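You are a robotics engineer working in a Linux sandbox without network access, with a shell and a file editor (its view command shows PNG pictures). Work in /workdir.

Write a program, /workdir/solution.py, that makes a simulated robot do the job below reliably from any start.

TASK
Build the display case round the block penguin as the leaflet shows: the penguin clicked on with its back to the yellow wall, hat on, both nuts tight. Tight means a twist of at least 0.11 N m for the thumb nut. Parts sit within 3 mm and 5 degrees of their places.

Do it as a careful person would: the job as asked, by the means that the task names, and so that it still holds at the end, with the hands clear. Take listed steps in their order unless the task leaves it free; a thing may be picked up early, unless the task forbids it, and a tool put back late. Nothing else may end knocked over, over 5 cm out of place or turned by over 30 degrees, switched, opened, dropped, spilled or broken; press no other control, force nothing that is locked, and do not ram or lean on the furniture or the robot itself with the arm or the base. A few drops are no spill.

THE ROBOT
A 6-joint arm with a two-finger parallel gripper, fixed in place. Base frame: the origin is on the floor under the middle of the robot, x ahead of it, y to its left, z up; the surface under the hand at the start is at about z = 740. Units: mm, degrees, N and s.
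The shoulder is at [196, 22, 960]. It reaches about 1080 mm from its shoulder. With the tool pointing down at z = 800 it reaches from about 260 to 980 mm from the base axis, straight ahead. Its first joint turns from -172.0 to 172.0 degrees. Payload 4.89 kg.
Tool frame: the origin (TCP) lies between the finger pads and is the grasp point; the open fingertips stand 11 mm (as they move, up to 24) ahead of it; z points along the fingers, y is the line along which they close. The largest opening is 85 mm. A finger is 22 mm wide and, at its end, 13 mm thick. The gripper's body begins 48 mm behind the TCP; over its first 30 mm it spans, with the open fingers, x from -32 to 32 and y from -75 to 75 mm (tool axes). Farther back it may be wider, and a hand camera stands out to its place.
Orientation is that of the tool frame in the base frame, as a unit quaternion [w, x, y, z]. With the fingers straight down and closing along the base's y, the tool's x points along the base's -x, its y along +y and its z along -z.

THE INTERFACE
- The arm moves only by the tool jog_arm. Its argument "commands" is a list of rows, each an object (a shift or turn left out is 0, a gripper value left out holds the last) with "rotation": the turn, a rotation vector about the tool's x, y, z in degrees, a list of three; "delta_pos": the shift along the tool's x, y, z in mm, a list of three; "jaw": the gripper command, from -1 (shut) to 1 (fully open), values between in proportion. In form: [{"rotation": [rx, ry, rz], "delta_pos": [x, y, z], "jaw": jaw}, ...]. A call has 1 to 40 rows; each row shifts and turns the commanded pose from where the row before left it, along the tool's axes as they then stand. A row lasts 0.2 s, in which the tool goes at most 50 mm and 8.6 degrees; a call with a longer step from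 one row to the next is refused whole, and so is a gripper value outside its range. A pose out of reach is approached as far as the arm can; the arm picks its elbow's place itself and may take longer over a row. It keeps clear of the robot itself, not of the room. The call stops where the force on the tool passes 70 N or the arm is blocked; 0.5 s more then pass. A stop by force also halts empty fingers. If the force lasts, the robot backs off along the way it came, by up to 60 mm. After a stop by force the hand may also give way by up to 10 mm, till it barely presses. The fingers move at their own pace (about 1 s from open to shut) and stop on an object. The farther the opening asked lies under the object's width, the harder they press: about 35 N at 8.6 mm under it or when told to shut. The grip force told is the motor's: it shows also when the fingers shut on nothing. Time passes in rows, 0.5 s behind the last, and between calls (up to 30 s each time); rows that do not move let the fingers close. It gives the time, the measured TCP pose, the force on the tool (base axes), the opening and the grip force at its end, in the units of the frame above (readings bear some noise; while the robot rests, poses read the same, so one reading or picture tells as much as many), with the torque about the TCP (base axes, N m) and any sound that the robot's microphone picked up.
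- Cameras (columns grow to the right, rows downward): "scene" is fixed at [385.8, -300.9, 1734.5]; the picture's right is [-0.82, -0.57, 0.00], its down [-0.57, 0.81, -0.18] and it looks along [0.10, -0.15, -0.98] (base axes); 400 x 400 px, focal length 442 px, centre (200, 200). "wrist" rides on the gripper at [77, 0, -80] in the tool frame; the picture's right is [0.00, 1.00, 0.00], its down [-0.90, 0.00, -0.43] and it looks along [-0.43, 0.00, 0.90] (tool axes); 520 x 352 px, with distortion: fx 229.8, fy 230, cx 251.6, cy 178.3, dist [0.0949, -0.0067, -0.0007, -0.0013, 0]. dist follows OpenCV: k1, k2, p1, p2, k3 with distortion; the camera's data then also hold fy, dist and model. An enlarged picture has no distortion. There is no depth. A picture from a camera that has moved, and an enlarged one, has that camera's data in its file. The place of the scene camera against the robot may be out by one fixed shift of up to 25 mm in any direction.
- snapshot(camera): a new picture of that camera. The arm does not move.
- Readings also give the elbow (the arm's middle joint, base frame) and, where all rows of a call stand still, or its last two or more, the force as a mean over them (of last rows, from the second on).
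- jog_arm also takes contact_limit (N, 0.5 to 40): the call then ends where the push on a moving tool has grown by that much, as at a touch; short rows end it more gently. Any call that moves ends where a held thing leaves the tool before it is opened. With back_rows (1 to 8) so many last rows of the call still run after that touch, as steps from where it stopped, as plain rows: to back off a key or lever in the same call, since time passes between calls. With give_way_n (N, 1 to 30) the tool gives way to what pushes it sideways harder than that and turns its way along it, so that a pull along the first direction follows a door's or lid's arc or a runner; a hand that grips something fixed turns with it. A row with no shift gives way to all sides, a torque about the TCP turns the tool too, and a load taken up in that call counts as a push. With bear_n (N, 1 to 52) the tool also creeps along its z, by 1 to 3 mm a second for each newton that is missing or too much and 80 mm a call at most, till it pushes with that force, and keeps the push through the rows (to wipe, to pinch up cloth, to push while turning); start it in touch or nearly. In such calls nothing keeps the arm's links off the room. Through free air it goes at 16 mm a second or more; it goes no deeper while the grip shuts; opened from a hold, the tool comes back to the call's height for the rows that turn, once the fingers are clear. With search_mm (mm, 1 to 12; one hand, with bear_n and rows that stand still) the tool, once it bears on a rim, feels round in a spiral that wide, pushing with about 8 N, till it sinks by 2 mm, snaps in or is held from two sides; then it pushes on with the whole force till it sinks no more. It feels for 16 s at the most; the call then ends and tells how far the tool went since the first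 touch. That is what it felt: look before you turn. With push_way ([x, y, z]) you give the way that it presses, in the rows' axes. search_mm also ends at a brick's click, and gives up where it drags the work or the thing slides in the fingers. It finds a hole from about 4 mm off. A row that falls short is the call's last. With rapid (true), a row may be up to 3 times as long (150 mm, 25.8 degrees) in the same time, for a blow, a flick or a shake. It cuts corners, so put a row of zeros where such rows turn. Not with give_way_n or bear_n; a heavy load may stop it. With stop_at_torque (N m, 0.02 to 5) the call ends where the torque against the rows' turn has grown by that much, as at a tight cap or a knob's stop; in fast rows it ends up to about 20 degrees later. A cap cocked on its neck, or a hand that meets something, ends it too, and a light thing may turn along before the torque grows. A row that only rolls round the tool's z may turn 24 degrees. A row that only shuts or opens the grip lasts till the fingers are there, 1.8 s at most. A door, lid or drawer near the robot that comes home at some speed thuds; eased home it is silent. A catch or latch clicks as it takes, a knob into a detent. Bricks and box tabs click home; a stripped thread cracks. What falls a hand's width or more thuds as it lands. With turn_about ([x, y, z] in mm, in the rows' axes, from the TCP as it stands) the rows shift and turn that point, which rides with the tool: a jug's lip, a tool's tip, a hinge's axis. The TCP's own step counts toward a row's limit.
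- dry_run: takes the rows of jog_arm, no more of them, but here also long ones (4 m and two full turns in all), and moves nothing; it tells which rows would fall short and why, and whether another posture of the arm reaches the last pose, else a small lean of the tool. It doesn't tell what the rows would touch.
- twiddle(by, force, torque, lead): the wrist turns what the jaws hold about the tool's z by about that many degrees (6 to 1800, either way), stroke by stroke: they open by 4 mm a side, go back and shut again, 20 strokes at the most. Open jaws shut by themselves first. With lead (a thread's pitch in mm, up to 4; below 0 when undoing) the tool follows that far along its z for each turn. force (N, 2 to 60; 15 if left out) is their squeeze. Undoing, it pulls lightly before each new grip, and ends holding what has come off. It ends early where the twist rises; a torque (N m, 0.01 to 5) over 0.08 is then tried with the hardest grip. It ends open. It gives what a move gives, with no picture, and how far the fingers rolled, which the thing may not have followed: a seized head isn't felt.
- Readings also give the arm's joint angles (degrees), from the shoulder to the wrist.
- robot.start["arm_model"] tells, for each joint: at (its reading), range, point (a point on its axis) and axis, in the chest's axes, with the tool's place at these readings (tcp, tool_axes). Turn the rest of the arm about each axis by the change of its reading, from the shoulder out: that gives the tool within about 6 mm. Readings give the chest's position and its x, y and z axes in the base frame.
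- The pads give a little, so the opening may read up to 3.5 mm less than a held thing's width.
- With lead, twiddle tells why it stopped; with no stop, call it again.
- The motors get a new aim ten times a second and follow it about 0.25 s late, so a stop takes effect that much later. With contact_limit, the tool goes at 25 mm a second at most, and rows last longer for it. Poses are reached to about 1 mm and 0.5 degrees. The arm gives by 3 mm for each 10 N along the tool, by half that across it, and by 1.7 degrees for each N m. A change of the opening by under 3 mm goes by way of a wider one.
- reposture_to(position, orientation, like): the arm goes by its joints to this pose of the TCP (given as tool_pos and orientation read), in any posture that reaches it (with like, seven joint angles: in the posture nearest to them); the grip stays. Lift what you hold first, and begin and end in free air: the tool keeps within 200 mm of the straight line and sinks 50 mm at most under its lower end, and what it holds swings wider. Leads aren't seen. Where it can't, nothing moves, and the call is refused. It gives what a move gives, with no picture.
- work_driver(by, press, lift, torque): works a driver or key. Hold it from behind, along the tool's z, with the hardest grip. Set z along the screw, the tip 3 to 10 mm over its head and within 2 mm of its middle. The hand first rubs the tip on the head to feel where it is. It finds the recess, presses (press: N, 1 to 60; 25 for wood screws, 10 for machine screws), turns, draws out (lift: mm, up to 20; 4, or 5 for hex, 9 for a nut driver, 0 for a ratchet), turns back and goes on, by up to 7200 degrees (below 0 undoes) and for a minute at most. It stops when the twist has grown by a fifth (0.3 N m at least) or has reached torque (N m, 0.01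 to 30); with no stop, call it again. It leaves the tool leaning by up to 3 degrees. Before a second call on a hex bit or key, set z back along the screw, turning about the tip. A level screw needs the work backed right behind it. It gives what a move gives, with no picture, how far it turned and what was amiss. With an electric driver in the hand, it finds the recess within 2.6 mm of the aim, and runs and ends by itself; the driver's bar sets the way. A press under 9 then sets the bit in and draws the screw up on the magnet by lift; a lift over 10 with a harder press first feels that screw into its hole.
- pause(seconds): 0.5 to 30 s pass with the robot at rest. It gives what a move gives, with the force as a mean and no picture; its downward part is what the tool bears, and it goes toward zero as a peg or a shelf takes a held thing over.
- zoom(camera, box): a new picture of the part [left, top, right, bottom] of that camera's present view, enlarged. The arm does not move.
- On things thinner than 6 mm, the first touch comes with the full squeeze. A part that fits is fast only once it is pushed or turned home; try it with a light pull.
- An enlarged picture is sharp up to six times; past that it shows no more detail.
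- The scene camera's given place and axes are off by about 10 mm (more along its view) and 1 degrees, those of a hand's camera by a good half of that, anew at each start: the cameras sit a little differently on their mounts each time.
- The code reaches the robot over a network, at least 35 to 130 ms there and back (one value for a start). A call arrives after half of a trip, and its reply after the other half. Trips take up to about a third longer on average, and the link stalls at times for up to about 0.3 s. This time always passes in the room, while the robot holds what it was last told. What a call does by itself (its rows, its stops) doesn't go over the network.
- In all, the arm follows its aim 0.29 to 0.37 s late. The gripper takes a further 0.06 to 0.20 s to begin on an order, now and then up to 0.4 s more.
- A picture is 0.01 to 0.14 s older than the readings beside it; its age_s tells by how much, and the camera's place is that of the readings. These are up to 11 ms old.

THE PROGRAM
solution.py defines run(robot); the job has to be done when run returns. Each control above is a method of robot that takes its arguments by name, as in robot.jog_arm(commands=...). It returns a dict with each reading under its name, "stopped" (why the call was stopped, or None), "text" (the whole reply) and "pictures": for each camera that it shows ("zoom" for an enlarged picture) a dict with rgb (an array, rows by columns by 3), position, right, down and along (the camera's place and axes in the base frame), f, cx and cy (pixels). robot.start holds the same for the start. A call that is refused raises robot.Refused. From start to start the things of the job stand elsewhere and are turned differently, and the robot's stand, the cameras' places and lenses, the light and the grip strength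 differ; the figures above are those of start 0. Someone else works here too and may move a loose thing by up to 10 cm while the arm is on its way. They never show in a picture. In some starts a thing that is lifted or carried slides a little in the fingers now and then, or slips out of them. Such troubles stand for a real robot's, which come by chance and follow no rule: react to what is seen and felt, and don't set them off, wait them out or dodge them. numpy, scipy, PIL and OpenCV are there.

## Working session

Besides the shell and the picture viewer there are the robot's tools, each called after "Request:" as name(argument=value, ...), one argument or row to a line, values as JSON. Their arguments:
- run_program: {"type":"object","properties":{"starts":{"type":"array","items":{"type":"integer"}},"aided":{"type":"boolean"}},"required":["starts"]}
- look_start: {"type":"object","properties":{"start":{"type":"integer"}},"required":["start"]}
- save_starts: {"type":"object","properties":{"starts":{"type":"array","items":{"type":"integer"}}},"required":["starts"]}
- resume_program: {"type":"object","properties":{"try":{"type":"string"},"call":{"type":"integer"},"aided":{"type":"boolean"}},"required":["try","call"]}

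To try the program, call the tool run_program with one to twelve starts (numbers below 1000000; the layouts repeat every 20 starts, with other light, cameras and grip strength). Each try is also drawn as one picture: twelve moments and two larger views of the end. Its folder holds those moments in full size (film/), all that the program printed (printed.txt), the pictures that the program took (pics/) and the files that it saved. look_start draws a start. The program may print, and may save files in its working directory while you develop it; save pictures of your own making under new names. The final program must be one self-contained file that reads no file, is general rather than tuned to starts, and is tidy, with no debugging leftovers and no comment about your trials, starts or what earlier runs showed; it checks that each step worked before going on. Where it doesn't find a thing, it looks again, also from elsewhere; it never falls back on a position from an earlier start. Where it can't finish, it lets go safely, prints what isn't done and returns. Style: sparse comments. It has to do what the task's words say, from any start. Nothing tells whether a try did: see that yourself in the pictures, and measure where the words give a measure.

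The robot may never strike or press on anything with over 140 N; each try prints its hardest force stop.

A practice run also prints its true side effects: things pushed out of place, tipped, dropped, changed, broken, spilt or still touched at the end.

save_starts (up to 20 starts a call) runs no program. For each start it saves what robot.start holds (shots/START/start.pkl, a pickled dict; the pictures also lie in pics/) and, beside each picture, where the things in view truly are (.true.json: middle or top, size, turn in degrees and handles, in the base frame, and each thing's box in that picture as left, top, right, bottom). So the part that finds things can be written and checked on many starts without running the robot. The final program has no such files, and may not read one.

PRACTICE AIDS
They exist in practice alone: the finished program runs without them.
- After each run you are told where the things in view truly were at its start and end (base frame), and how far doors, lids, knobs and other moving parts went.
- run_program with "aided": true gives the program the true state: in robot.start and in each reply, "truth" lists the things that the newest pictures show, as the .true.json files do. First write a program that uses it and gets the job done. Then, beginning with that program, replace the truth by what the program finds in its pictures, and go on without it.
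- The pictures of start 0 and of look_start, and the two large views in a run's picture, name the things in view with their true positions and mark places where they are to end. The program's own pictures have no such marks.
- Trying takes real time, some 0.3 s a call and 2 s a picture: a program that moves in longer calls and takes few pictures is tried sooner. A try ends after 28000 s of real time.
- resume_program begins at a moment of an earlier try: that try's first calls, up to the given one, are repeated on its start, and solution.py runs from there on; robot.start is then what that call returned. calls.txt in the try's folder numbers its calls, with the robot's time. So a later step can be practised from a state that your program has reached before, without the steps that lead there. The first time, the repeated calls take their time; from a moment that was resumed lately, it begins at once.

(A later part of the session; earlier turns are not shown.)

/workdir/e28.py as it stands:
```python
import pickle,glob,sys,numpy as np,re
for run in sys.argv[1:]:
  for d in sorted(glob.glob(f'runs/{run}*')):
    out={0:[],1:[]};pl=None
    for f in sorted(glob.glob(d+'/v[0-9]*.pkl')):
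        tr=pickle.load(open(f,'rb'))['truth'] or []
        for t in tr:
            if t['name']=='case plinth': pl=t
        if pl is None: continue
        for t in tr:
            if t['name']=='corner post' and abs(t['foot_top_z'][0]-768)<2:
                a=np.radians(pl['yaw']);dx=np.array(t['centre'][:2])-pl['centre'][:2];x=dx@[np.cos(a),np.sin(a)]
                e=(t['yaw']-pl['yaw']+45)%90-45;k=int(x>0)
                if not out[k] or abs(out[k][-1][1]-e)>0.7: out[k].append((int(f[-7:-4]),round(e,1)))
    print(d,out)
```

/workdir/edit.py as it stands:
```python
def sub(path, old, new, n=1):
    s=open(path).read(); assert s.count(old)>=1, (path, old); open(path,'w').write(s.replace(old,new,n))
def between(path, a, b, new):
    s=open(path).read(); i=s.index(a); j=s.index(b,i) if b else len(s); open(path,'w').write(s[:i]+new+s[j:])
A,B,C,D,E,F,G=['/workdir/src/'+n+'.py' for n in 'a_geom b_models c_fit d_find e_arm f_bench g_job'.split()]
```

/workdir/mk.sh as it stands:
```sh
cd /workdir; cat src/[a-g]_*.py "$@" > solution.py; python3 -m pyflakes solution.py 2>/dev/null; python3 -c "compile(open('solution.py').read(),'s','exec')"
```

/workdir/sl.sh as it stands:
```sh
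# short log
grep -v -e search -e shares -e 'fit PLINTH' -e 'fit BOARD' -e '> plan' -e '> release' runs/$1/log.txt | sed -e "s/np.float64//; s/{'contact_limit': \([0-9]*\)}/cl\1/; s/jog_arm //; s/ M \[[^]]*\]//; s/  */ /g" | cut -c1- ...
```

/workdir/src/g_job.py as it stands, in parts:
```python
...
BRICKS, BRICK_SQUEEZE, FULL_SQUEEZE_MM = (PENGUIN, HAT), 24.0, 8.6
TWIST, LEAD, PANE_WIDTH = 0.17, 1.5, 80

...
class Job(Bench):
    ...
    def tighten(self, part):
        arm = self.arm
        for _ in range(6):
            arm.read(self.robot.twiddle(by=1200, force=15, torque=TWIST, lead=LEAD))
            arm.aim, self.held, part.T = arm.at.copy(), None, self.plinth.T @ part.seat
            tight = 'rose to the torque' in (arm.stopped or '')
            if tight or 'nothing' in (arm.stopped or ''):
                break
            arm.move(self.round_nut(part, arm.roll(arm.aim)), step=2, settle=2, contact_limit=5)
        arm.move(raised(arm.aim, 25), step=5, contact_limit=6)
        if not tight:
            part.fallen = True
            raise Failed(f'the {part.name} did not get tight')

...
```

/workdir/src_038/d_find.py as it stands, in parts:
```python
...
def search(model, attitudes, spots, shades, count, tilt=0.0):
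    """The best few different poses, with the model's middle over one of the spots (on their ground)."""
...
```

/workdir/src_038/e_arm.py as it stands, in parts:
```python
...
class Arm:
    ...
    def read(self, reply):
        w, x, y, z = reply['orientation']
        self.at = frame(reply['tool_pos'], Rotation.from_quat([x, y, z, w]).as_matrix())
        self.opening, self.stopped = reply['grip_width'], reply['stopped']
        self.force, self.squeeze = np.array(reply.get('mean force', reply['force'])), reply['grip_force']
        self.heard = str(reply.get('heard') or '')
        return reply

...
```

Request:
run_program(
  starts=[63,65,67,68],
  aided=true,
)

```text
start 63: the program ran to its end; ended at 864 s after 292 calls; force stops 0; side effects: none; picture: runs/041_start63/film.png
truly, at the start (base frame, mm): case plinth middle [637.0, -474.0, 815.0], turned 93.0 degrees; corner post middle [365.0, -496.0, 798.0], turned -135.0 degrees; corner post middle [315.0, -546.0, 798.0], turned -135.0 degrees; acrylic pane middle [636.0, -216.0, 797.0], turned -135.0 degrees; acrylic pane middle [675.0, -256.0, 797.0], turned -135.0 degrees; acrylic pane middle [714.0, -295.0, 797.0], turned -135.0 degrees; case lid middle [427.0, -658.0, 761.0], turned 147.0 degrees; block penguin middle [540.0, -577.0, 786.0], turned 126.0 degrees; red bobble hat middle [452.0, -448.0, 760.0], turned -132.0 degrees; thumb nut middle [500.0, -302.0, 755.0], turned -59.0 degrees; thumb nut middle [424.0, -396.0, 755.0], turned 48.0 degrees; folded yellow t-shirt middle [188.0, -760.0, 771.0], turned -134.0 degrees; folded yellow t-shirt middle [197.0, -764.0, 750.0], turned -136.0 degrees
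truly, at the end (base frame, mm): case plinth middle [637.0, -474.0, 815.0], turned 93.0 degrees; corner post middle [681.0, -426.0, 818.0], turned -88.0 degrees; acrylic pane middle [675.0, -256.0, 797.0], turned -135.0 degrees; acrylic pane middle [714.0, -295.0, 797.0], turned -135.0 degrees; case lid middle [637.0, -475.0, 881.0], turned 92.0 degrees; block penguin middle [540.0, -577.0, 786.0], turned 126.0 degrees; red bobble hat middle [452.0, -448.0, 760.0], turned -132.0 degrees; thumb nut middle [681.0, -426.0, 880.0], turned -143.0 degrees; thumb nut middle [685.0, -518.0, 880.0], turned -178.0 degrees; case work board middle [570.0, -434.0, 754.0], turned -135.0 degrees; case leaflet middle [781.0, -632.0, 873.0], turned -138.0 degrees
The case is built.
left nut strength 18 0.11:stop hand 5 nut 0  | 0.11:stop hand 6 nut 0  | 0.14:stop hand 5 nut -1  | 0.17:stop hand 5 nut 0  | 0.20:stop hand 6 nut 0  | 0.25:stop hand 10 nut 2  | 0.30:stop hand 15 nut 9  | 0.40:FREE hand 29 nut 11 
right nut strength 18 0.11:stop hand 0 nut 0  | 0.11:stop hand 1 nut 0  | 0.14:stop hand 1 nut 0  | 0.17:stop hand 29 nut 1  | 0.20:FREE hand 30 nut 1  | 0.25:FREE hand 30 nut 2  | 0.30:FREE hand 30 nut 3  | 0.40:FREE hand 30 nut 3 
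cpu 55 wall 889 pics 55

start 65: the program ran to its end; ended at 840 s after 291 calls; force stops 0; side effects: none; picture: runs/041_start65/film.png
truly, at the start (base frame, mm): case plinth middle [410.0, -269.0, 815.0], turned 107.0 degrees; corner post middle [276.0, -348.0, 798.0], turned -136.0 degrees; corner post middle [225.0, -396.0, 798.0], turned -136.0 degrees; acrylic pane middle [552.0, -73.0, 797.0], turned -136.0 degrees; acrylic pane middle [590.0, -113.0, 797.0], turned -136.0 degrees; acrylic pane middle [628.0, -153.0, 797.0], turned -136.0 degrees; case lid middle [372.0, -528.0, 761.0], turned 83.0 degrees; block penguin middle [488.0, -434.0, 786.0], turned 69.0 degrees; red bobble hat middle [592.0, -289.0, 760.0], turned -42.0 degrees; thumb nut middle [678.0, -252.0, 755.0], turned 56.0 degrees; thumb nut middle [466.0, -136.0, 755.0], turned 157.0 degrees; case work board middle [482.0, -289.0, 754.0], turned -136.0 degrees
truly, at the end (base frame, mm): case plinth middle [411.0, -268.0, 815.0], turned 107.0 degrees; corner post middle [441.0, -210.0, 818.0], turned -72.0 degrees; acrylic pane middle [553.0, -73.0, 797.0], turned -136.0 degrees; acrylic pane middle [591.0, -113.0, 797.0], turned -136.0 degrees; acrylic pane middle [629.0, -153.0, 797.0], turned -136.0 degrees; case lid middle [411.0, -268.0, 881.0], turned -73.0 degrees; block penguin middle [488.0, -434.0, 786.0], turned 69.0 degrees; red bobble hat middle [592.0, -289.0, 760.0], turned -42.0 degrees; thumb nut middle [469.0, -298.0, 880.0], turned -79.0 degrees; thumb nut middle [441.0, -211.0, 880.0], turned 42.0 degrees; case work board middle [482.0, -289.0, 754.0], turned -136.0 degrees; case leaflet middle [694.0, -486.0, 873.0], turned -134.0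 degrees
The case is built.
left nut strength 17 0.11:stop hand 0 nut 1  | 0.11:stop hand 0 nut 2  | 0.14:stop hand 1 nut 2  | 0.17:stop hand 1 nut 2  | 0.20:stop hand 1 nut 2  | 0.25:stop hand 2 nut 2  | 0.30:stop hand 5 nut 5  | 0.40:FREE hand 29 nut 7 
right nut strength 17 0.11:stop hand 13 nut -1  | 0.11:stop hand 13 nut -1  | 0.14:stop hand 13 nut -1  | 0.17:stop hand 13 nut -1  | 0.20:stop hand 14 nut -1  | 0.25:stop hand 19 nut 3  | 0.30:stop hand 25 nut 8  | 0.40:FREE hand 29 nut 10 
cpu 61 wall 890 pics 54

start 67: the program ran to its end; ended at 841 s after 298 calls; force stops 0; side effects: none; picture: runs/041_start67/film.png
truly, at the start (base frame, mm): case plinth middle [422.0, -308.0, 815.0], turned -124.0 degrees; corner post middle [240.0, -399.0, 798.0], turned -137.0 degrees; corner post middle [189.0, -446.0, 798.0], turned -137.0 degrees; acrylic pane middle [519.0, -126.0, 797.0], turned -137.0 degrees; acrylic pane middle [556.0, -166.0, 797.0], turned -137.0 degrees; acrylic pane middle [594.0, -207.0, 797.0], turned -137.0 degrees; case lid middle [365.0, -513.0, 761.0], turned -138.0 degrees; block penguin middle [224.0, -535.0, 786.0], turned 30.0 degrees; red bobble hat middle [604.0, -103.0, 760.0], turned 159.0 degrees; thumb nut middle [684.0, -250.0, 755.0], turned -84.0 degrees; thumb nut middle [548.0, -362.0, 755.0], turned 18.0 degrees; folded yellow t-shirt middle [81.0, -654.0, 771.0], turned -134.0 degrees; folded yellow t-shirt middle [91.0, -658.0, 750.0], turned -136.0 degrees; crumpled yellow t-shirt middle [284.0, -832.0, 773.0]; case work board middle [447.0, -342.0, 754.0], turned -137.0 degrees; case leaflet middle [643.0, -587.0, 873.0], turned -129.0 degrees
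truly, at the end (base frame, mm): case plinth middle [422.0, -307.0, 815.0], turned -124.0 degrees; corner post middle [409.0, -242.0, 818.0], turned -34.0 degrees; corner post middle [357.0, -319.0, 818.0], turned -34.0 degrees; acrylic pane middle [520.0, -126.0, 797.0], turned -137.0 degrees; acrylic pane middle [557.0, -167.0, 797.0], turned -137.0 degrees; acrylic pane middle [595.0, -207.0, 797.0], turned -137.0 degrees; case lid middle [422.0, -307.0, 881.0], turned 55.0 degrees; block penguin middle [224.0, -535.0, 786.0], turned 30.0 degrees; red bobble hat middle [604.0, -102.0, 760.0], turned 159.0 degrees; thumb nut middle [410.0, -243.0, 880.0], turned 165.0 degrees; thumb nut middle [358.0, -319.0, 880.0], turned 172.0 degrees; case work board middle [447.0, -342.0, 754.0], turned -137.0 degrees; case leaflet middle [643.0, -587.0, 873.0], turned -129.0 degrees
The case is built.
left nut strength 16 0.11:stop hand 19 nut 0  | 0.11:stop hand 19 nut 0  | 0.14:stop hand 19 nut 0  | 0.17:stop hand 19 nut 0  | 0.20:stop hand 24 nut 4  | 0.25:FREE hand 30 nut 10  | 0.30:FREE hand 30 nut 11  | 0.40:FREE hand 30 nut 11 
right nut strength 16 0.11:stop hand 1 nut 0  | 0.11:stop hand 1 nut -1  | 0.14:stop hand 2 nut -1  | 0.17:stop hand 1 nut -1  | 0.20:stop hand 2 nut -1  | 0.25:stop hand 5 nut 2  | 0.30:stop hand 8 nut 4  | 0.40:FREE hand 29 nut 9 
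cpu 46 wall 863 pics 57

start 68: the program ran to its end; ended at 836 s after 289 calls; force stops 0; side effects: none; picture: runs/041_start68/film.png
truly, at the start (base frame, mm): case plinth middle [434.0, -372.0, 815.0], turned -30.0 degrees; corner post middle [284.0, -489.0, 798.0], turned -138.0 degrees; corner post middle [232.0, -537.0, 798.0], turned -138.0 degrees; acrylic pane middle [566.0, -220.0, 797.0], turned -138.0 degrees; acrylic pane middle [603.0, -261.0, 797.0], turned -138.0 degrees; acrylic pane middle [640.0, -301.0, 797.0], turned -138.0 degrees; case lid middle [285.0, -615.0, 761.0], turned 47.0 degrees; block penguin middle [379.0, -687.0, 786.0], turned 149.0 degrees; red bobble hat middle [709.0, -301.0, 760.0], turned -30.0 degrees; thumb nut middle [484.0, -566.0, 755.0], turned 136.0 degrees; thumb nut middle [627.0, -392.0, 755.0], turned -130.0 degrees; folded yellow t-shirt middle [117.0, -760.0, 771.0], turned -134.0 degrees; folded yellow t-shirt middle [127.0, -764.0, 750.0], turned -136.0 degrees
truly, at the end (base frame, mm): case plinth middle [433.0, -373.0, 815.0], turned -31.0 degrees; acrylic pane middle [566.0, -221.0, 797.0], turned -138.0 degrees; acrylic pane middle [603.0, -261.0, 797.0], turned -138.0 degrees; acrylic pane middle [640.0, -302.0, 797.0], turned -138.0 degrees; case lid middle [433.0, -372.0, 881.0], turned -31.0 degrees; block penguin middle [379.0, -687.0, 786.0], turned 149.0 degrees; red bobble hat middle [709.0, -301.0, 760.0], turned -30.0 degrees; thumb nut middle [449.0, -436.0, 880.0], turned 1.0 degrees; thumb nut middle [370.0, -389.0, 880.0], turned 80.0 degrees; case work board middle [491.0, -435.0, 754.0], turned -138.0 degrees; case leaflet middle [622.0, -738.0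, 873.0], turned -137.0 degrees
The case is built.
left nut strength 20 0.11:stop hand 0 nut 2  | 0.11:stop hand 0 nut 3  | 0.14:stop hand 0 nut 4  | 0.17:stop hand 1 nut 4  | 0.20:stop hand 1 nut 5  | 0.25:stop hand 2 nut 5  | 0.30:stop hand 3 nut 6  | 0.40:FREE hand 29 nut 14 
right nut strength 20 0.11:stop hand 0 nut 1  | 0.11:stop hand 0 nut 2  | 0.14:stop hand -0 nut 4  | 0.17:stop hand 0 nut 6  | 0.20:stop hand 1 nut 7  | 0.25:stop hand 1 nut 8  | 0.30:stop hand 2 nut 8  | 0.40:FREE hand 30 nut 13 
cpu 58 wall 869 pics 51
```

```bash
cd /workdir && cat runs/0[2-4]*/log.txt | grep "twiddle" | sed -e 's/.*} -> //; s/ \[.*//' | sort | uniq -c | sort -rn; python3 - <<'EOF'
import glob,re
import numpy as np
out={}
for f in sorted(glob.glob('/workdir/runs/0[2-4]*/log.txt')):
    t=open(f).read()
    m=re.search(r'w (0\.\d|-0\.\d|0) ([\d.]+)',t)
    tw=[l for l in t.splitlines() if 'twiddle' in l]
    s=int(f.split('start')[1].split('/')[0])
    if m and tw: out.setdefault(s,[float(m.group(2)),[]])[1].append(len(tw))
print(sorted((v[0],s,v[1]) for s,v in out.items()))
EOF
```

```text
    132 None
     66 the twist at the wrist rose to the torque asked for
[(1.2, 49, [6]), (14.9, 66, [6]), (16.7, 15, [3]), (18.0, 65, [6]), (18.2, 68, [6]), (20.6, 6, [3]), (25.1, 34, [3]), (27.9, 48, [6]), (30.4, 64, [6]), (32.5, 10, [3]), (33.0, 8, [6]), (33.2, 31, [3])]
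```

```bash
cd /workdir && python3 - <<'EOF'
from edit import *
sub(G,"TWIST, LEAD, PANE_WIDTH = 0.17, 1.5, 80","TWISTS, LEAD, PANE_WIDTH = [0.17] * 4 + [0.14] * 3, 1.5, 80")
sub(G,"""        for _ in range(6):
            arm.read(self.robot.twiddle(by=1200, force=15, torque=TWIST, lead=LEAD))
""","""        for twist in TWISTS:  # less is asked at last, in case the fingers slip
            arm.read(self.robot.twiddle(by=1200, force=15, torque=twist, lead=LEAD))
""")
EOF
grep -n "TWIST\b" src/*.py dbg.py; sh mk.sh dbg.py; df -h /workdir | tail -1
```

```text
/dev/vda        252G  9.6G   72G  12% /
```

Request:
run_program(
  starts=[69,70,71,72,73,74,75,76,77,78,79,80],
  aided=true,
)

```text
start 69: the program ran to its end; ended at 1161 s after 397 calls; force stops 0; side effects: none; picture: runs/042_start69/film.png
truly, at the start (base frame, mm): case plinth middle [413.0, -454.0, 815.0], turned -48.0 degrees; corner post middle [309.0, -546.0, 798.0], turned -134.0 degrees; corner post middle [261.0, -596.0, 798.0], turned -134.0 degrees; acrylic pane middle [576.0, -261.0, 797.0], turned -134.0 degrees; acrylic pane middle [615.0, -299.0, 797.0], turned -134.0 degrees; acrylic pane middle [655.0, -338.0, 797.0], turned -134.0 degrees; case lid middle [460.0, -687.0, 761.0], turned -49.0 degrees; block penguin middle [413.0, -794.0, 786.0], turned -70.0 degrees; red bobble hat middle [695.0, -405.0, 760.0], turned -132.0 degrees; thumb nut middle [668.0, -212.0, 755.0], turned -90.0 degrees; thumb nut middle [512.0, -277.0, 755.0], turned -124.0 degrees
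truly, at the end (base frame, mm): case plinth middle [413.0, -454.0, 815.0], turned -48.0 degrees; corner post middle [410.0, -518.0, 818.0], turned -48.0 degrees; case lid middle [414.0, -454.0, 881.0], turned -138.0 degrees; thumb nut middle [348.0, -450.0, 880.0], turned 167.0 degrees; thumb nut middle [410.0, -519.0, 880.0], turned -135.0 degrees; case work board middle [514.0, -480.0, 754.0], turned -134.0 degrees; case leaflet middle [715.0, -704.0, 873.0], turned -134.0 degrees; folded yellow t-shirt middle [152.0, -795.0, 771.0], turned -134.0 degrees
right nut: the right nut is not seen where it was
The case is built.
cpu 115 wall 1221 pics 107

start 70: the program ran to its end; ended at 1768 s after 618 calls; force stops 0; side effects: none; picture: runs/042_start70/film.png
truly, at the start (base frame, mm): case plinth middle [481.0, -509.0, 815.0], turned -135.0 degrees; corner post middle [315.0, -612.0, 798.0], turned -135.0 degrees; corner post middle [265.0, -661.0, 798.0], turned -135.0 degrees; acrylic pane middle [584.0, -330.0, 797.0], turned -135.0 degrees; acrylic pane middle [623.0, -369.0, 797.0], turned -135.0 degrees; acrylic pane middle [662.0, -408.0, 797.0], turned -135.0 degrees; case lid middle [383.0, -728.0, 761.0], turned -175.0 degrees; block penguin middle [535.0, -638.0, 786.0], turned -121.0 degrees; red bobble hat middle [742.0, -483.0, 760.0], turned -57.0 degrees; thumb nut middle [354.0, -531.0, 755.0], turned 19.0 degrees; thumb nut middle [629.0, -491.0, 755.0], turned -95.0 degrees
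truly, at the end (base frame, mm): case plinth middle [480.0, -509.0, 815.0], turned -135.0 degrees; corner post middle [415.0, -510.0, 818.0], turned -42.0 degrees; case lid middle [480.0, -509.0, 881.0], turned -45.0 degrees; thumb nut middle [480.0, -444.0, 880.0], turned 141.0 degrees; thumb nut middle [415.0, -509.0, 880.0], turned 107.0 degrees; case work board middle [520.0, -548.0, 754.0], turned -135.0 degrees
penguin: stopped in row 8: the held thing left the tool; the commanded pose is now the measured one
left nut: the left nut did not get tight
left nut: stopped in row 12: the held thing left the tool; the commanded pose is now the measured one
right nut: the plinth has moved
The case is built.
cpu 340 wall 1852 pics 165

start 71: the program ran to its end; ended at 1321 s after 481 calls; force stops 0; side effects: none; picture: runs/042_start71/film.png
truly, at the start (base frame, mm): case plinth middle [642.0, -348.0, 815.0], turned 130.0 degrees; corner post middle [395.0, -384.0, 798.0], turned -136.0 degrees; corner post middle [345.0, -432.0, 798.0], turned -136.0 degrees; acrylic pane middle [671.0, -108.0, 797.0], turned -136.0 degrees; acrylic pane middle [709.0, -148.0, 797.0], turned -136.0 degrees; acrylic pane middle [747.0, -187.0, 797.0], turned -136.0 degrees; case lid middle [410.0, -513.0, 761.0], turned 5.0 degrees; block penguin middle [469.0, -329.0, 786.0], turned -38.0 degrees; red bobble hat middle [567.0, -482.0, 760.0], turned 122.0 degrees; thumb nut middle [516.0, -206.0, 755.0], turned 133.0 degrees; thumb nut middle [649.0, -84.0, 755.0], turned -125.0 degrees; case work board middle [602.0, -325.0, 754.0], turned -136.0 degrees
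truly, at the end (base frame, mm): case plinth middle [643.0, -348.0, 815.0], turned 131.0 degrees; corner post middle [708.0, -354.0, 818.0], turned -49.0 degrees; corner post middle [647.0, -283.0, 818.0], turned -49.0 degrees; acrylic pane middle [678.0, -319.0, 817.0], turned -49.0 degrees; acrylic pane middle [613.0, -314.0, 817.0], turned 41.0 degrees; acrylic pane middle [672.0, -384.0, 817.0], turned -140.0 degrees; case lid middle [643.0, -349.0, 881.0], turned -49.0 degrees; block penguin middle [646.0, -346.0, 811.0], turned 131.0 degrees; thumb nut middle [708.0, -354.0, 880.0], turned 13.0 degrees; thumb nut middle [648.0, -284.0, 880.0], turned 42.0 degrees; case work board middle [602.0, -325.0, 754.0], turned -136.0 degrees; case leaflet middle [830.0, -553.0, 873.0], turned -125.0 degrees
The case is built.
cpu 150 wall 1453 pics 129

start 72: the program ran to its end; ended at 1066 s after 379 calls; force stops 0; side effects: none; picture: runs/042_start72/film.png
truly, at the start (base frame, mm): case plinth middle [557.0, -423.0, 815.0], turned 43.0 degrees; corner post middle [391.0, -546.0, 798.0], turned -135.0 degrees; corner post middle [342.0, -595.0, 798.0], turned -135.0 degrees; acrylic pane middle [659.0, -262.0, 797.0], turned -135.0 degrees; acrylic pane middle [698.0, -300.0, 797.0], turned -135.0 degrees; acrylic pane middle [737.0, -339.0, 797.0], turned -135.0 degrees; case lid middle [643.0, -568.0, 761.0], turned 64.0 degrees; block penguin middle [294.0, -536.0, 782.0], turned -143.0 degrees; red bobble hat middle [722.0, -203.0, 760.0], turned 8.0 degrees; thumb nut middle [711.0, -423.0, 755.0], turned -78.0 degrees; thumb nut middle [778.0, -243.0, 755.0], turned -164.0 degrees
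truly, at the end (base frame, mm): case plinth middle [557.0, -422.0, 815.0], turned 44.0 degrees; case lid middle [557.0, -423.0, 881.0], turned 44.0 degrees; thumb nut middle [622.0, -423.0, 880.0], turned 123.0 degrees; thumb nut middle [556.0, -487.0, 880.0], turned 123.0 degrees; case work board middle [596.0, -480.0, 754.0], turned -135.0 degrees; case leaflet middle [770.0, -743.0, 873.0], turned -142.0 degrees
The case is built.
cpu 115 wall 1170 pics 104

start 73: the program ran to its end; ended at 1053 s after 365 calls; force stops 0; side effects: none; picture: runs/042_start73/film.png
truly, at the start (base frame, mm): case plinth middle [584.0, -408.0, 815.0], turned -136.0 degrees; corner post middle [416.0, -507.0, 798.0], turned -136.0 degrees; corner post middle [365.0, -555.0, 798.0], turned -136.0 degrees; acrylic pane middle [692.0, -231.0, 797.0], turned -136.0 degrees; acrylic pane middle [730.0, -271.0, 797.0], turned -136.0 degrees; acrylic pane middle [768.0, -311.0, 797.0], turned -136.0 degrees; case lid middle [547.0, -641.0, 761.0], turned -151.0 degrees; block penguin middle [682.0, -567.0, 786.0], turned -86.0 degrees; red bobble hat middle [759.0, -181.0, 760.0], turned -43.0 degrees; thumb nut middle [712.0, -455.0, 755.0], turned -151.0 degrees; thumb nut middle [619.0, -238.0, 755.0], turned -88.0 degrees; folded yellow t-shirt middle [258.0, -760.0, 771.0], turned -134.0 degrees
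truly, at the end (base frame, mm): case plinth middle [584.0, -408.0, 815.0], turned -136.0 degrees; corner post middle [585.0, -342.0, 818.0], turned -44.0 degrees; corner post middle [519.0, -407.0, 818.0], turned -46.0 degrees; case lid middle [584.0, -407.0, 881.0], turned 44.0 degrees; thumb nut middle [585.0, -342.0, 880.0], turned -84.0 degrees; thumb nut middle [519.0, -406.0, 880.0], turned 171.0 degrees; case work board middle [622.0, -448.0, 754.0], turned -136.0 degrees; case leaflet middle [889.0, -610.0, 873.0], turned -138.0 degrees
The case is built.
cpu 99 wall 1157 pics 97

start 74: the program ran to its end; ended at 1218 s after 448 calls; force stops 0; side effects: none; picture: runs/042_start74/film.png
truly, at the start (base frame, mm): case plinth middle [474.0, -525.0, 815.0], turned 149.0 degrees; corner post middle [244.0, -470.0, 798.0], turned -135.0 degrees; corner post middle [194.0, -520.0, 798.0], turned -135.0 degrees; acrylic pane middle [514.0, -188.0, 797.0], turned -135.0 degrees; acrylic pane middle [553.0, -227.0, 797.0], turned -135.0 degrees; acrylic pane middle [591.0, -266.0, 797.0], turned -135.0 degrees; case lid middle [310.0, -657.0, 761.0], turned 155.0 degrees; block penguin middle [352.0, -308.0, 786.0], turned 144.0 degrees; red bobble hat middle [537.0, -354.0, 760.0], turned 131.0 degrees; thumb nut middle [294.0, -365.0, 755.0], turned 38.0 degrees; thumb nut middle [671.0, -378.0, 755.0], turned 62.0 degrees; black two-by-four brick middle [848.0, 42.0, 746.0], turned -133.0 degrees; black two-by-four brick middle [803.0, 133.0, 746.0], turned -135.0 degrees; black two-by-four brick middle [840.0, 99.0, 746.0], turned 43.0 degrees; black two-by-four brick middle [899.0, 85.0, 746.0], turned 41.0 degrees
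truly, at the end (base frame, mm): case plinth middle [475.0, -525.0, 815.0], turned 148.0 degrees; corner post middle [538.0, -510.0, 818.0], turned -30.0 degrees; corner post middle [460.0, -462.0, 818.0], turned -32.0 degrees; acrylic pane middle [499.0, -486.0, 817.0], turned -32.0 degrees; acrylic pane middle [436.0, -501.0, 817.0], turned -122.0 degrees; case lid middle [475.0, -525.0, 881.0], turned 58.0 degrees; block penguin middle [477.0, -522.0, 811.0], turned 148.0 degrees; thumb nut middle [538.0, -510.0, 880.0], turned -119.0 degrees; thumb nut middle [460.0, -462.0, 880.0], turned -47.0 degrees; case work board middle [449.0, -407.0, 754.0], turned -135.0 degrees; case leaflet middle [702.0, -605.0, 873.0], turned -129.0 degrees
lid: stopped in row 8: the held thing left the tool; the commanded pose is now the measured one
left nut: stopped in row 2: the held thing left the tool; the commanded pose is now the measured one
The case is built.
cpu 146 wall 1332 pics 121

start 75: the program ran to its end; ended at 1119 s after 402 calls; force stops 0; side effects: none; picture: runs/042_start75/film.png
truly, at the start (base frame, mm): case plinth middle [420.0, -262.0, 815.0], turned -136.0 degrees; corner post middle [253.0, -362.0, 798.0], turned -136.0 degrees; corner post middle [203.0, -411.0, 798.0], turned -136.0 degrees; acrylic pane middle [525.0, -84.0, 797.0], turned -136.0 degrees; acrylic pane middle [564.0, -123.0, 797.0], turned -136.0 degrees; acrylic pane middle [602.0, -162.0, 797.0], turned -136.0 degrees; case lid middle [336.0, -531.0, 761.0], turned 49.0 degrees; block penguin middle [277.0, -313.0, 786.0], turned 141.0 degrees; red bobble hat middle [661.0, -332.0, 758.0], turned -54.0 degrees; thumb nut middle [626.0, -276.0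, 755.0], turned -24.0 degrees; thumb nut middle [500.0, -157.0, 755.0], turned -45.0 degrees; case work board middle [458.0, -301.0, 754.0], turned -136.0 degrees; case leaflet middle [693.0, -539.0, 873.0], turned -126.0 degrees
truly, at the end (base frame, mm): case plinth middle [419.0, -261.0, 815.0], turned -136.0 degrees; corner post middle [420.0, -196.0, 818.0], turned -46.0 degrees; corner post middle [354.0, -261.0, 818.0], turned -40.0 degrees; acrylic pane middle [387.0, -229.0, 817.0], turned -136.0 degrees; acrylic pane middle [387.0, -293.0, 817.0], turned -45.0 degrees; acrylic pane middle [452.0, -229.0, 817.0], turned -45.0 degrees; case lid middle [419.0, -260.0, 881.0], turned -135.0 degrees; block penguin middle [417.0, -258.0, 811.0], turned -136.0 degrees; thumb nut middle [354.0, -260.0, 880.0], turned -153.0 degrees; thumb nut middle [420.0, -196.0, 880.0], turned 3.0 degrees; case work board middle [458.0, -301.0, 754.0], turned -136.0 degrees
hat: the hat is not seen where it was
hat: the hat cannot be grasped
The case is built.
cpu 116 wall 1291 pics 107

start 76: the program ran to its end; ended at 1099 s after 395 calls; force stops 0; side effects: none; picture: runs/042_start76/film.png
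truly, at the start (base frame, mm): case plinth middle [556.0, -363.0, 815.0], turned 128.0 degrees; corner post middle [306.0, -395.0, 798.0], turned -137.0 degrees; corner post middle [254.0, -442.0, 798.0], turned -137.0 degrees; acrylic pane middle [587.0, -124.0, 797.0], turned -137.0 degrees; acrylic pane middle [624.0, -164.0, 797.0], turned -137.0 degrees; acrylic pane middle [661.0, -205.0, 797.0], turned -137.0 degrees; case lid middle [367.0, -507.0, 761.0], turned 118.0 degrees; block penguin middle [340.0, -362.0, 786.0], turned -54.0 degrees; red bobble hat middle [355.0, -256.0, 757.0], turned -126.0 degrees; thumb nut middle [421.0, -290.0, 755.0], turned -62.0 degrees; thumb nut middle [480.0, -248.0, 755.0], turned -170.0 degrees; case work board middle [513.0, -339.0, 754.0], turned -137.0 degrees
truly, at the end (base frame, mm): case plinth middle [556.0, -363.0, 815.0], turned 128.0 degrees; case lid middle [556.0, -362.0, 881.0], turned 38.0 degrees; thumb nut middle [621.0, -371.0, 880.0], turned 128.0 degrees; thumb nut middle [564.0, -298.0, 880.0], turned 103.0 degrees; case work board middle [514.0, -340.0, 754.0], turned -137.0 degrees; case leaflet middle [631.0, -628.0, 873.0], turned -135.0 degrees
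lid: the lid is not seen where it was
The case is built.
cpu 106 wall 1204 pics 106

start 77: the program ran to its end; ended at 1026 s after 365 calls; force stops 0; side effects: none; picture: runs/042_start77/film.png
truly, at the start (base frame, mm): case plinth middle [531.0, -340.0, 815.0], turned -113.0 degrees; corner post middle [325.0, -408.0, 798.0], turned -133.0 degrees; corner post middle [277.0, -459.0, 798.0], turned -133.0 degrees; acrylic pane middle [585.0, -117.0, 797.0], turned -133.0 degrees; acrylic pane middle [625.0, -154.0, 797.0], turned -133.0 degrees; acrylic pane middle [665.0, -192.0, 797.0], turned -133.0 degrees; case lid middle [473.0, -518.0, 761.0], turned 156.0 degrees; block penguin middle [607.0, -433.0, 786.0], turned 46.0 degrees; red bobble hat middle [489.0, -141.0, 758.0], turned 23.0 degrees; thumb nut middle [376.0, -366.0, 755.0], turned -44.0 degrees; thumb nut middle [605.0, -45.0, 755.0], turned -129.0 degrees
truly, at the end (base frame, mm): case plinth middle [530.0, -340.0, 815.0], turned -113.0 degrees; case lid middle [530.0, -340.0, 881.0], turned 67.0 degrees; thumb nut middle [506.0, -279.0, 880.0], turned -128.0 degrees; thumb nut middle [470.0, -364.0, 880.0], turned 68.0 degrees; case work board middle [528.0, -337.0, 754.0], turned -133.0 degrees; case leaflet middle [734.0, -560.0, 873.0], turned -137.0 degrees
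The case is built.
cpu 96 wall 1090 pics 96

start 78: the program ran to its end; ended at 660 s after 301 calls; force stops 0; side effects: none; picture: runs/042_start78/film.png
truly, at the start (base frame, mm): case plinth middle [350.0, -421.0, 815.0], turned 39.0 degrees; corner post middle [223.0, -470.0, 798.0], turned -137.0 degrees; corner post middle [171.0, -518.0, 798.0], turned -137.0 degrees; acrylic pane middle [503.0, -199.0, 797.0], turned -137.0 degrees; acrylic pane middle [540.0, -240.0, 797.0], turned -137.0 degrees; acrylic pane middle [578.0, -280.0, 797.0], turned -137.0 degrees; case lid middle [323.0, -623.0, 761.0], turned -133.0 degrees; block penguin middle [606.0, -393.0, 786.0], turned -6.0 degrees; red bobble hat middle [386.0, -525.0, 760.0], turned 16.0 degrees; thumb nut middle [485.0, -360.0, 755.0], turned 137.0 degrees; thumb nut middle [530.0, -468.0, 755.0], turned -176.0 degrees; case work board middle [430.0, -415.0, 754.0], turned -137.0 degrees
truly, at the end (base frame, mm): case plinth middle [350.0, -421.0, 815.0], turned 39.0 degrees; corner post middle [342.0, -486.0, 818.0], turned -51.0 degrees; corner post middle [113.0, -542.0, 749.0], turned 41.0 degrees; acrylic pane middle [503.0, -199.0, 797.0], turned -137.0 degrees; acrylic pane middle [540.0, -240.0, 797.0], turned -137.0 degrees; acrylic pane middle [578.0, -280.0, 797.0], turned -137.0 degrees; case lid middle [323.0, -623.0, 761.0], turned -133.0 degrees; block penguin middle [352.0, -424.0, 811.0], turned 39.0 degrees; red bobble hat middle [350.0, -421.0, 851.0], turned 39.0 degrees; thumb nut middle [485.0, -360.0, 755.0], turned 137.0 degrees; thumb nut middle [530.0, -468.0, 755.0], turned -176.0 degrees; folded yellow t-shirt middle [81.0,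 -724.0, 771.0], turned -134.0 degrees; folded yellow t-shirt middle [91.0, -729.0, 750.0], turned -136.0 degrees; case work board middle [430.0, -415.0, 754.0], turned -137.0 degrees
right post: stopped in row 7: the held thing left the tool; the commanded pose is now the measured one
right post: stopped in row 9: the held thing left the tool; the commanded pose is now the measured one
right post: the right post cannot be grasped
right post: the right post cannot be grasped
right post: the right post cannot be grasped
right post: the right post cannot be grasped
right post: the right post cannot be grasped
right post: the right post cannot be grasped
CRASH
right post: zero-size array to reduction operation maximum which has no identity
CRASH
right post: zero-size array to reduction operation maximum which has no identity
CRASH
right post: zero-size array to reduction operation maximum which has no identity
CRASH
right post: zero-size array to reduction operation maximum which has no identity
Stopped: the right post could not be fitted. Not done: right post, left pane, right pane, front pane, lid, left nut, right nut
cpu 193 wall 801 pics 92

start 79: the program ran to its end; ended at 1078 s after 366 calls; force stops 0; side effects: none; picture: runs/042_start79/film.png
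truly, at the start (base frame, mm): case plinth middle [397.0, -443.0, 815.0], turned 47.0 degrees; corner post middle [194.0, -504.0, 798.0], turned -136.0 degrees; corner post middle [143.0, -552.0, 798.0], turned -136.0 degrees; acrylic pane middle [469.0, -228.0, 797.0], turned -136.0 degrees; acrylic pane middle [507.0, -267.0, 797.0], turned -136.0 degrees; acrylic pane middle [545.0, -307.0, 797.0], turned -136.0 degrees; case lid middle [366.0, -624.0, 761.0], turned -123.0 degrees; block penguin middle [191.0, -603.0, 786.0], turned 115.0 degrees; red bobble hat middle [569.0, -453.0, 760.0], turned -82.0 degrees; thumb nut middle [244.0, -572.0, 755.0], turned -41.0 degrees; thumb nut middle [231.0, -521.0, 755.0], turned -65.0 degrees; folded yellow t-shirt middle [46.0, -760.0, 771.0], turned -134.0 degrees; folded yellow t-shirt middle [56.0, -764.0, 750.0], turned -136.0 degrees
truly, at the end (base frame, mm): case plinth middle [397.0, -442.0, 815.0], turned 48.0 degrees; case lid middle [398.0, -442.0, 881.0], turned 137.0 degrees; thumb nut middle [462.0, -439.0, 880.0], turned 177.0 degrees; thumb nut middle [400.0, -507.0, 880.0], turned 131.0 degrees; case work board middle [400.0, -444.0, 754.0], turned -136.0 degrees; case leaflet middle [679.0, -594.0, 873.0], turned -133.0 degrees
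The case is built.
cpu 94 wall 1167 pics 97

start 80: the program ran to its end; ended at 1147 s after 416 calls; force stops 0; side effects: none; picture: runs/042_start80/film.png
truly, at the start (base frame, mm): case plinth middle [463.0, -407.0, 815.0], turned 133.0 degrees; corner post middle [296.0, -499.0, 798.0], turned -135.0 degrees; corner post middle [246.0, -548.0, 798.0], turned -135.0 degrees; acrylic pane middle [567.0, -218.0, 797.0], turned -135.0 degrees; acrylic pane middle [606.0, -257.0, 797.0], turned -135.0 degrees; acrylic pane middle [644.0, -296.0, 797.0], turned -135.0 degrees; case lid middle [361.0, -682.0, 761.0], turned -147.0 degrees; block penguin middle [386.0, -505.0, 786.0], turned -123.0 degrees; red bobble hat middle [589.0, -480.0, 760.0], turned 12.0 degrees; thumb nut middle [370.0, -326.0, 747.0], turned 141.0 degrees; thumb nut middle [337.0, -440.0, 755.0], turned -36.0 degrees; folded yellow t-shirt middle [117.0, -760.0, 771.0], turned -134.0 degrees; folded yellow t-shirt middle [127.0, -764.0, 750.0], turned -136.0 degrees
truly, at the end (base frame, mm): case plinth middle [463.0, -407.0, 815.0], turned 133.0 degrees; corner post middle [465.0, -342.0, 818.0], turned -47.0 degrees; case lid middle [463.0, -407.0, 881.0], turned 133.0 degrees; thumb nut middle [528.0, -409.0, 880.0], turned 80.0 degrees; thumb nut middle [466.0, -342.0, 880.0], turned -30.0 degrees; case work board middle [501.0, -436.0, 754.0], turned -135.0 degrees; case leaflet middle [748.0, -634.0, 873.0], turned -136.0 degrees
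left post: stopped in row 7: the held thing left the tool; the commanded pose is now the measured one
The case is built.
cpu 118 wall 1238 pics 112
```

```bash
cd /workdir && python3 e28.py 040 042; sh sl.sh 042_start75 210 | grep -n "" | sed -n '/> pick left pane/,/> examine lid/p' | grep -v -e "> " -e " measure " | cut -d: -f2- | head -70
```

```text
runs/040_start63 {0: [(34, 0.0), (51, -1.0), (68, 0.0), (95, -1.0)], 1: [(43, 0.0), (51, -1.0), (59, 1.0), (68, -1.0)]}
runs/040_start64 {0: [(39, 1.0), (49, 0.0), (77, 1.0)], 1: [(49, 0.0), (67, 1.0), (77, -1.0)]}
runs/040_start65 {0: [(38, 1.0), (55, 0.0), (72, 1.0), (112, 0.0)], 1: [(47, 0.0), (72, -1.0), (112, -2.0)]}
runs/040_start66 {0: [(52, 0.0), (68, 1.0), (111, 2.0)], 1: [(60, 0.0), (87, -1.0), (111, 0.0)]}
runs/040_start67 {0: [(36, 0.0), (54, 1.0), (95, 0.0)], 1: [(46, 0.0), (62, 1.0), (70, -1.0)]}
runs/040_start68 {0: [(36, 0.0), (91, 1.0)], 1: [(65, 1.0), (83, 2.0), (91, 0.0), (117, -1.0), (118, 0.0)]}
runs/042_start69 {0: [(37, 0.0), (55, 4.0), (73, -1.0), (90, -2.0), (106, -1.0)], 1: [(45, 0.0), (63, 1.0), (73, 0.0)]}
runs/042_start70 {0: [(51, 0.0), (70, -1.0), (86, -4.0)], 1: [(60, 1.0), (86, 3.0)]}
runs/042_start71 {0: [(38, 0.0), (79, -1.0), (84, 4.0), (85, 5.0), (89, 0.0)], 1: [(48, 0.0), (79, -1.0), (84, -4.0), (89, -1.0), (118, 0.0)]}
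runs/042_start72 {0: [(40, 0.0), (75, 1.0)], 1: [(49, 1.0), (75, -2.0)]}
runs/042_start73 {0: [(36, -1.0), (52, 0.0), (70, 2.0)], 1: [(44, 0.0), (70, -1.0), (88, 0.0)]}
runs/042_start74 {0: [(36, 0.0), (72, 2.0)], 1: [(46, 0.0), (72, -1.0), (120, 0.0)]}
runs/042_start75 {0: [(46, 0.0), (97, -1.0), (106, 0.0)], 1: [(55, 1.0), (71, 0.0), (80, 5.0), (106, 6.0)]}
runs/042_start76 {0: [(36, 0.0)], 1: [(46, 0.0), (62, 1.0)]}
runs/042_start77 {0: [(36, 0.0), (52, -1.0)], 1: [(44, 0.0)]}
runs/042_start78 {0: [(36, 0.0)], 1: []}
runs/042_start79 {0: [(36, 0.0), (53, -1.0), (71, 0.0), (96, -1.0)], 1: [(44, 0.0), (61, 1.0), (71, 0.0), (96, -1.0)]}
runs/042_start80 {0: [(49, 0.0), (111, 1.0)], 1: [(57, 0.0), (83, -1.0), (103, 0.0)]}
[209 440s] f066 fit PANE v [59] 0.98 n140 d [ 0.2 0.1 0. 0. 0. -0.1] at [ 600.3 -161. 746.1] yaw -135.6 tilt 1.8 ERR [-0.6 -0.1 -1.4] low -2.0 yaw 0 tilt 2
[212 445s] f067 fit PANE v [60] 0.96 n109 d [-0.4 -0.1 0. -0. 0. 0. ] at [ 600.3 -160.9 746.3] yaw -135.5 tilt 2.1 ERR [-0.4 -0.2 -1.2] low -1.8 yaw 1 tilt 2
[217 456s] f068 check_hold PANE v [61] 0.95 n114 d [-0. -0. 0. 0. 0. -0.] at [ 451.4 -227.9 894.8] yaw -46.0 tilt 0.4 ERR [-0.7 -0.6 -1.7] low -1.4 yaw -0 tilt 0
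[219 460s] f070 check_hold PANE v [62] 0.91 n109 d [ 0. 0. 0.1 0. -0. -0. ] at [ 451.8 -228.6 869.2] yaw -45.5 tilt 0.2 ERR [-0.3 0.2 -2.3] low -1.8 yaw 0 tilt 0
[232 487s] f073 fit PANE v [63, 64] 0.96 n122 d [-0.3 -0.1 -0.3 0.2 -0.3 0.1] at [ 451.4 -228.6 766. ] yaw -45.4 tilt 0.3 ERR [-0.9 0.5 -1.5] low -2.2 yaw 1 tilt 0
[232 487s] placed True
[238 495s] grasp merit 11.0 open 21 at [ 0. 0. 96.] lean 0
[242 504s] f075 fit PANE v [67] 0.92 n131 d [-0.3 0.2 0. -0. -0. 0.1] at [ 562.7 -121. 746.5] yaw -135.6 tilt 1.8 ERR [-0.3 0.8 -1. ] low -1.7 yaw 0 tilt 2
[245 509s] f076 fit PANE v [68] 0.89 n103 d [ 0.5 -0.1 -0. 0. -0.1 0. ] at [ 561.7 -121.4 746.6] yaw -135.6 tilt 2.1 ERR [-1.3 0.1 -1. ] low -1.8 yaw 0 tilt 2
[250 520s] f077 check_hold PANE v [69] 0.97 n116 d [ 0. 0. -0.2 0. -0. -0. ] at [ 385.2 -292.8 894.9] yaw -45.9 tilt 0.3 ERR [-0.6 0.3 -1.6] low -1.2 yaw 0 tilt 0
[252 523s] f079 check_hold PANE v [70] 0.98 n118 d [ 0.1 0. 0. 0. -0. -0. ] at [ 386.6 -292.8 871.5] yaw -45.5 tilt 0.3 ERR [-0.6 0.3 -2. ] low -1.7 yaw -0 tilt 1
[265 549s] f082 fit PANE v [71, 72] 0.98 n114 d [ 0. -0.1 0.3 0.2 -0. 0. ] at [ 386.1 -293.1 766.6] yaw -45.6 tilt 0.2 ERR [-1.1 0.8 -0.9] low -1.4 yaw 0 tilt 0
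[265 549s] placed True
[271 557s] grasp merit 10.7 open 21 at [ 0. 0. 96.] lean 0
[275 567s] f084 fit PANE v [75] 0.99 n140 d [-0.5 -0. 0. -0. 0. -0. ] at [524.2 -81.9 745.9] yaw -135.6 tilt 1.9 ERR [-0.7 1. -1.6] low -2.2 yaw 0 tilt 2
[278 572s] f085 fit PANE v [76] 0.99 n112 d [ 0.5 0.1 0. 0. -0. -0.2] at [524.1 -81.9 746. ] yaw -135.8 tilt 2.0 ERR [-0.5 1. -1.6] low -2.3 yaw 0 tilt 2
[283 581s] f086 check_hold PANE v [77] 0.93 n112 d [ 0. 0. 0.1 -0. -0. 0.1] at [ 385.7 -226.8 894.6] yaw -135.6 tilt 0.2 ERR [-0.4 0.1 -1.9] low -1.5 yaw 0 tilt 0
[285 585s] f088 check_hold PANE v [78] 0.93 n112 d [-0. -0. 0.1 -0. 0. 0.1] at [ 388. -229.3 870.2] yaw -135.6 tilt 0.2 ERR [-0.1 0.7 -2.3] low -2.0 yaw 0 tilt 0
[287 587s] f090 check_hold PANE v [79] 0.89 n108 d [-0. -0. 0. -0. 0. 0.] at [ 386.9 -228.3 870.3] yaw -135.6 tilt 0.2 ERR [-0.3 0.6 -2.2] low -1.8 yaw 0 tilt 0
[300 615s] f093 fit PANE v [80, 81] 0.95 n124 d [ 0.4 -0. 0.2 0. 0.5 -0.1] at [ 386.7 -228.3 766.5] yaw -135.7 tilt 0.5 ERR [-0.6 0.4 -1. ] low -1.9 yaw 0 tilt 0
[300 615s] placed True
```

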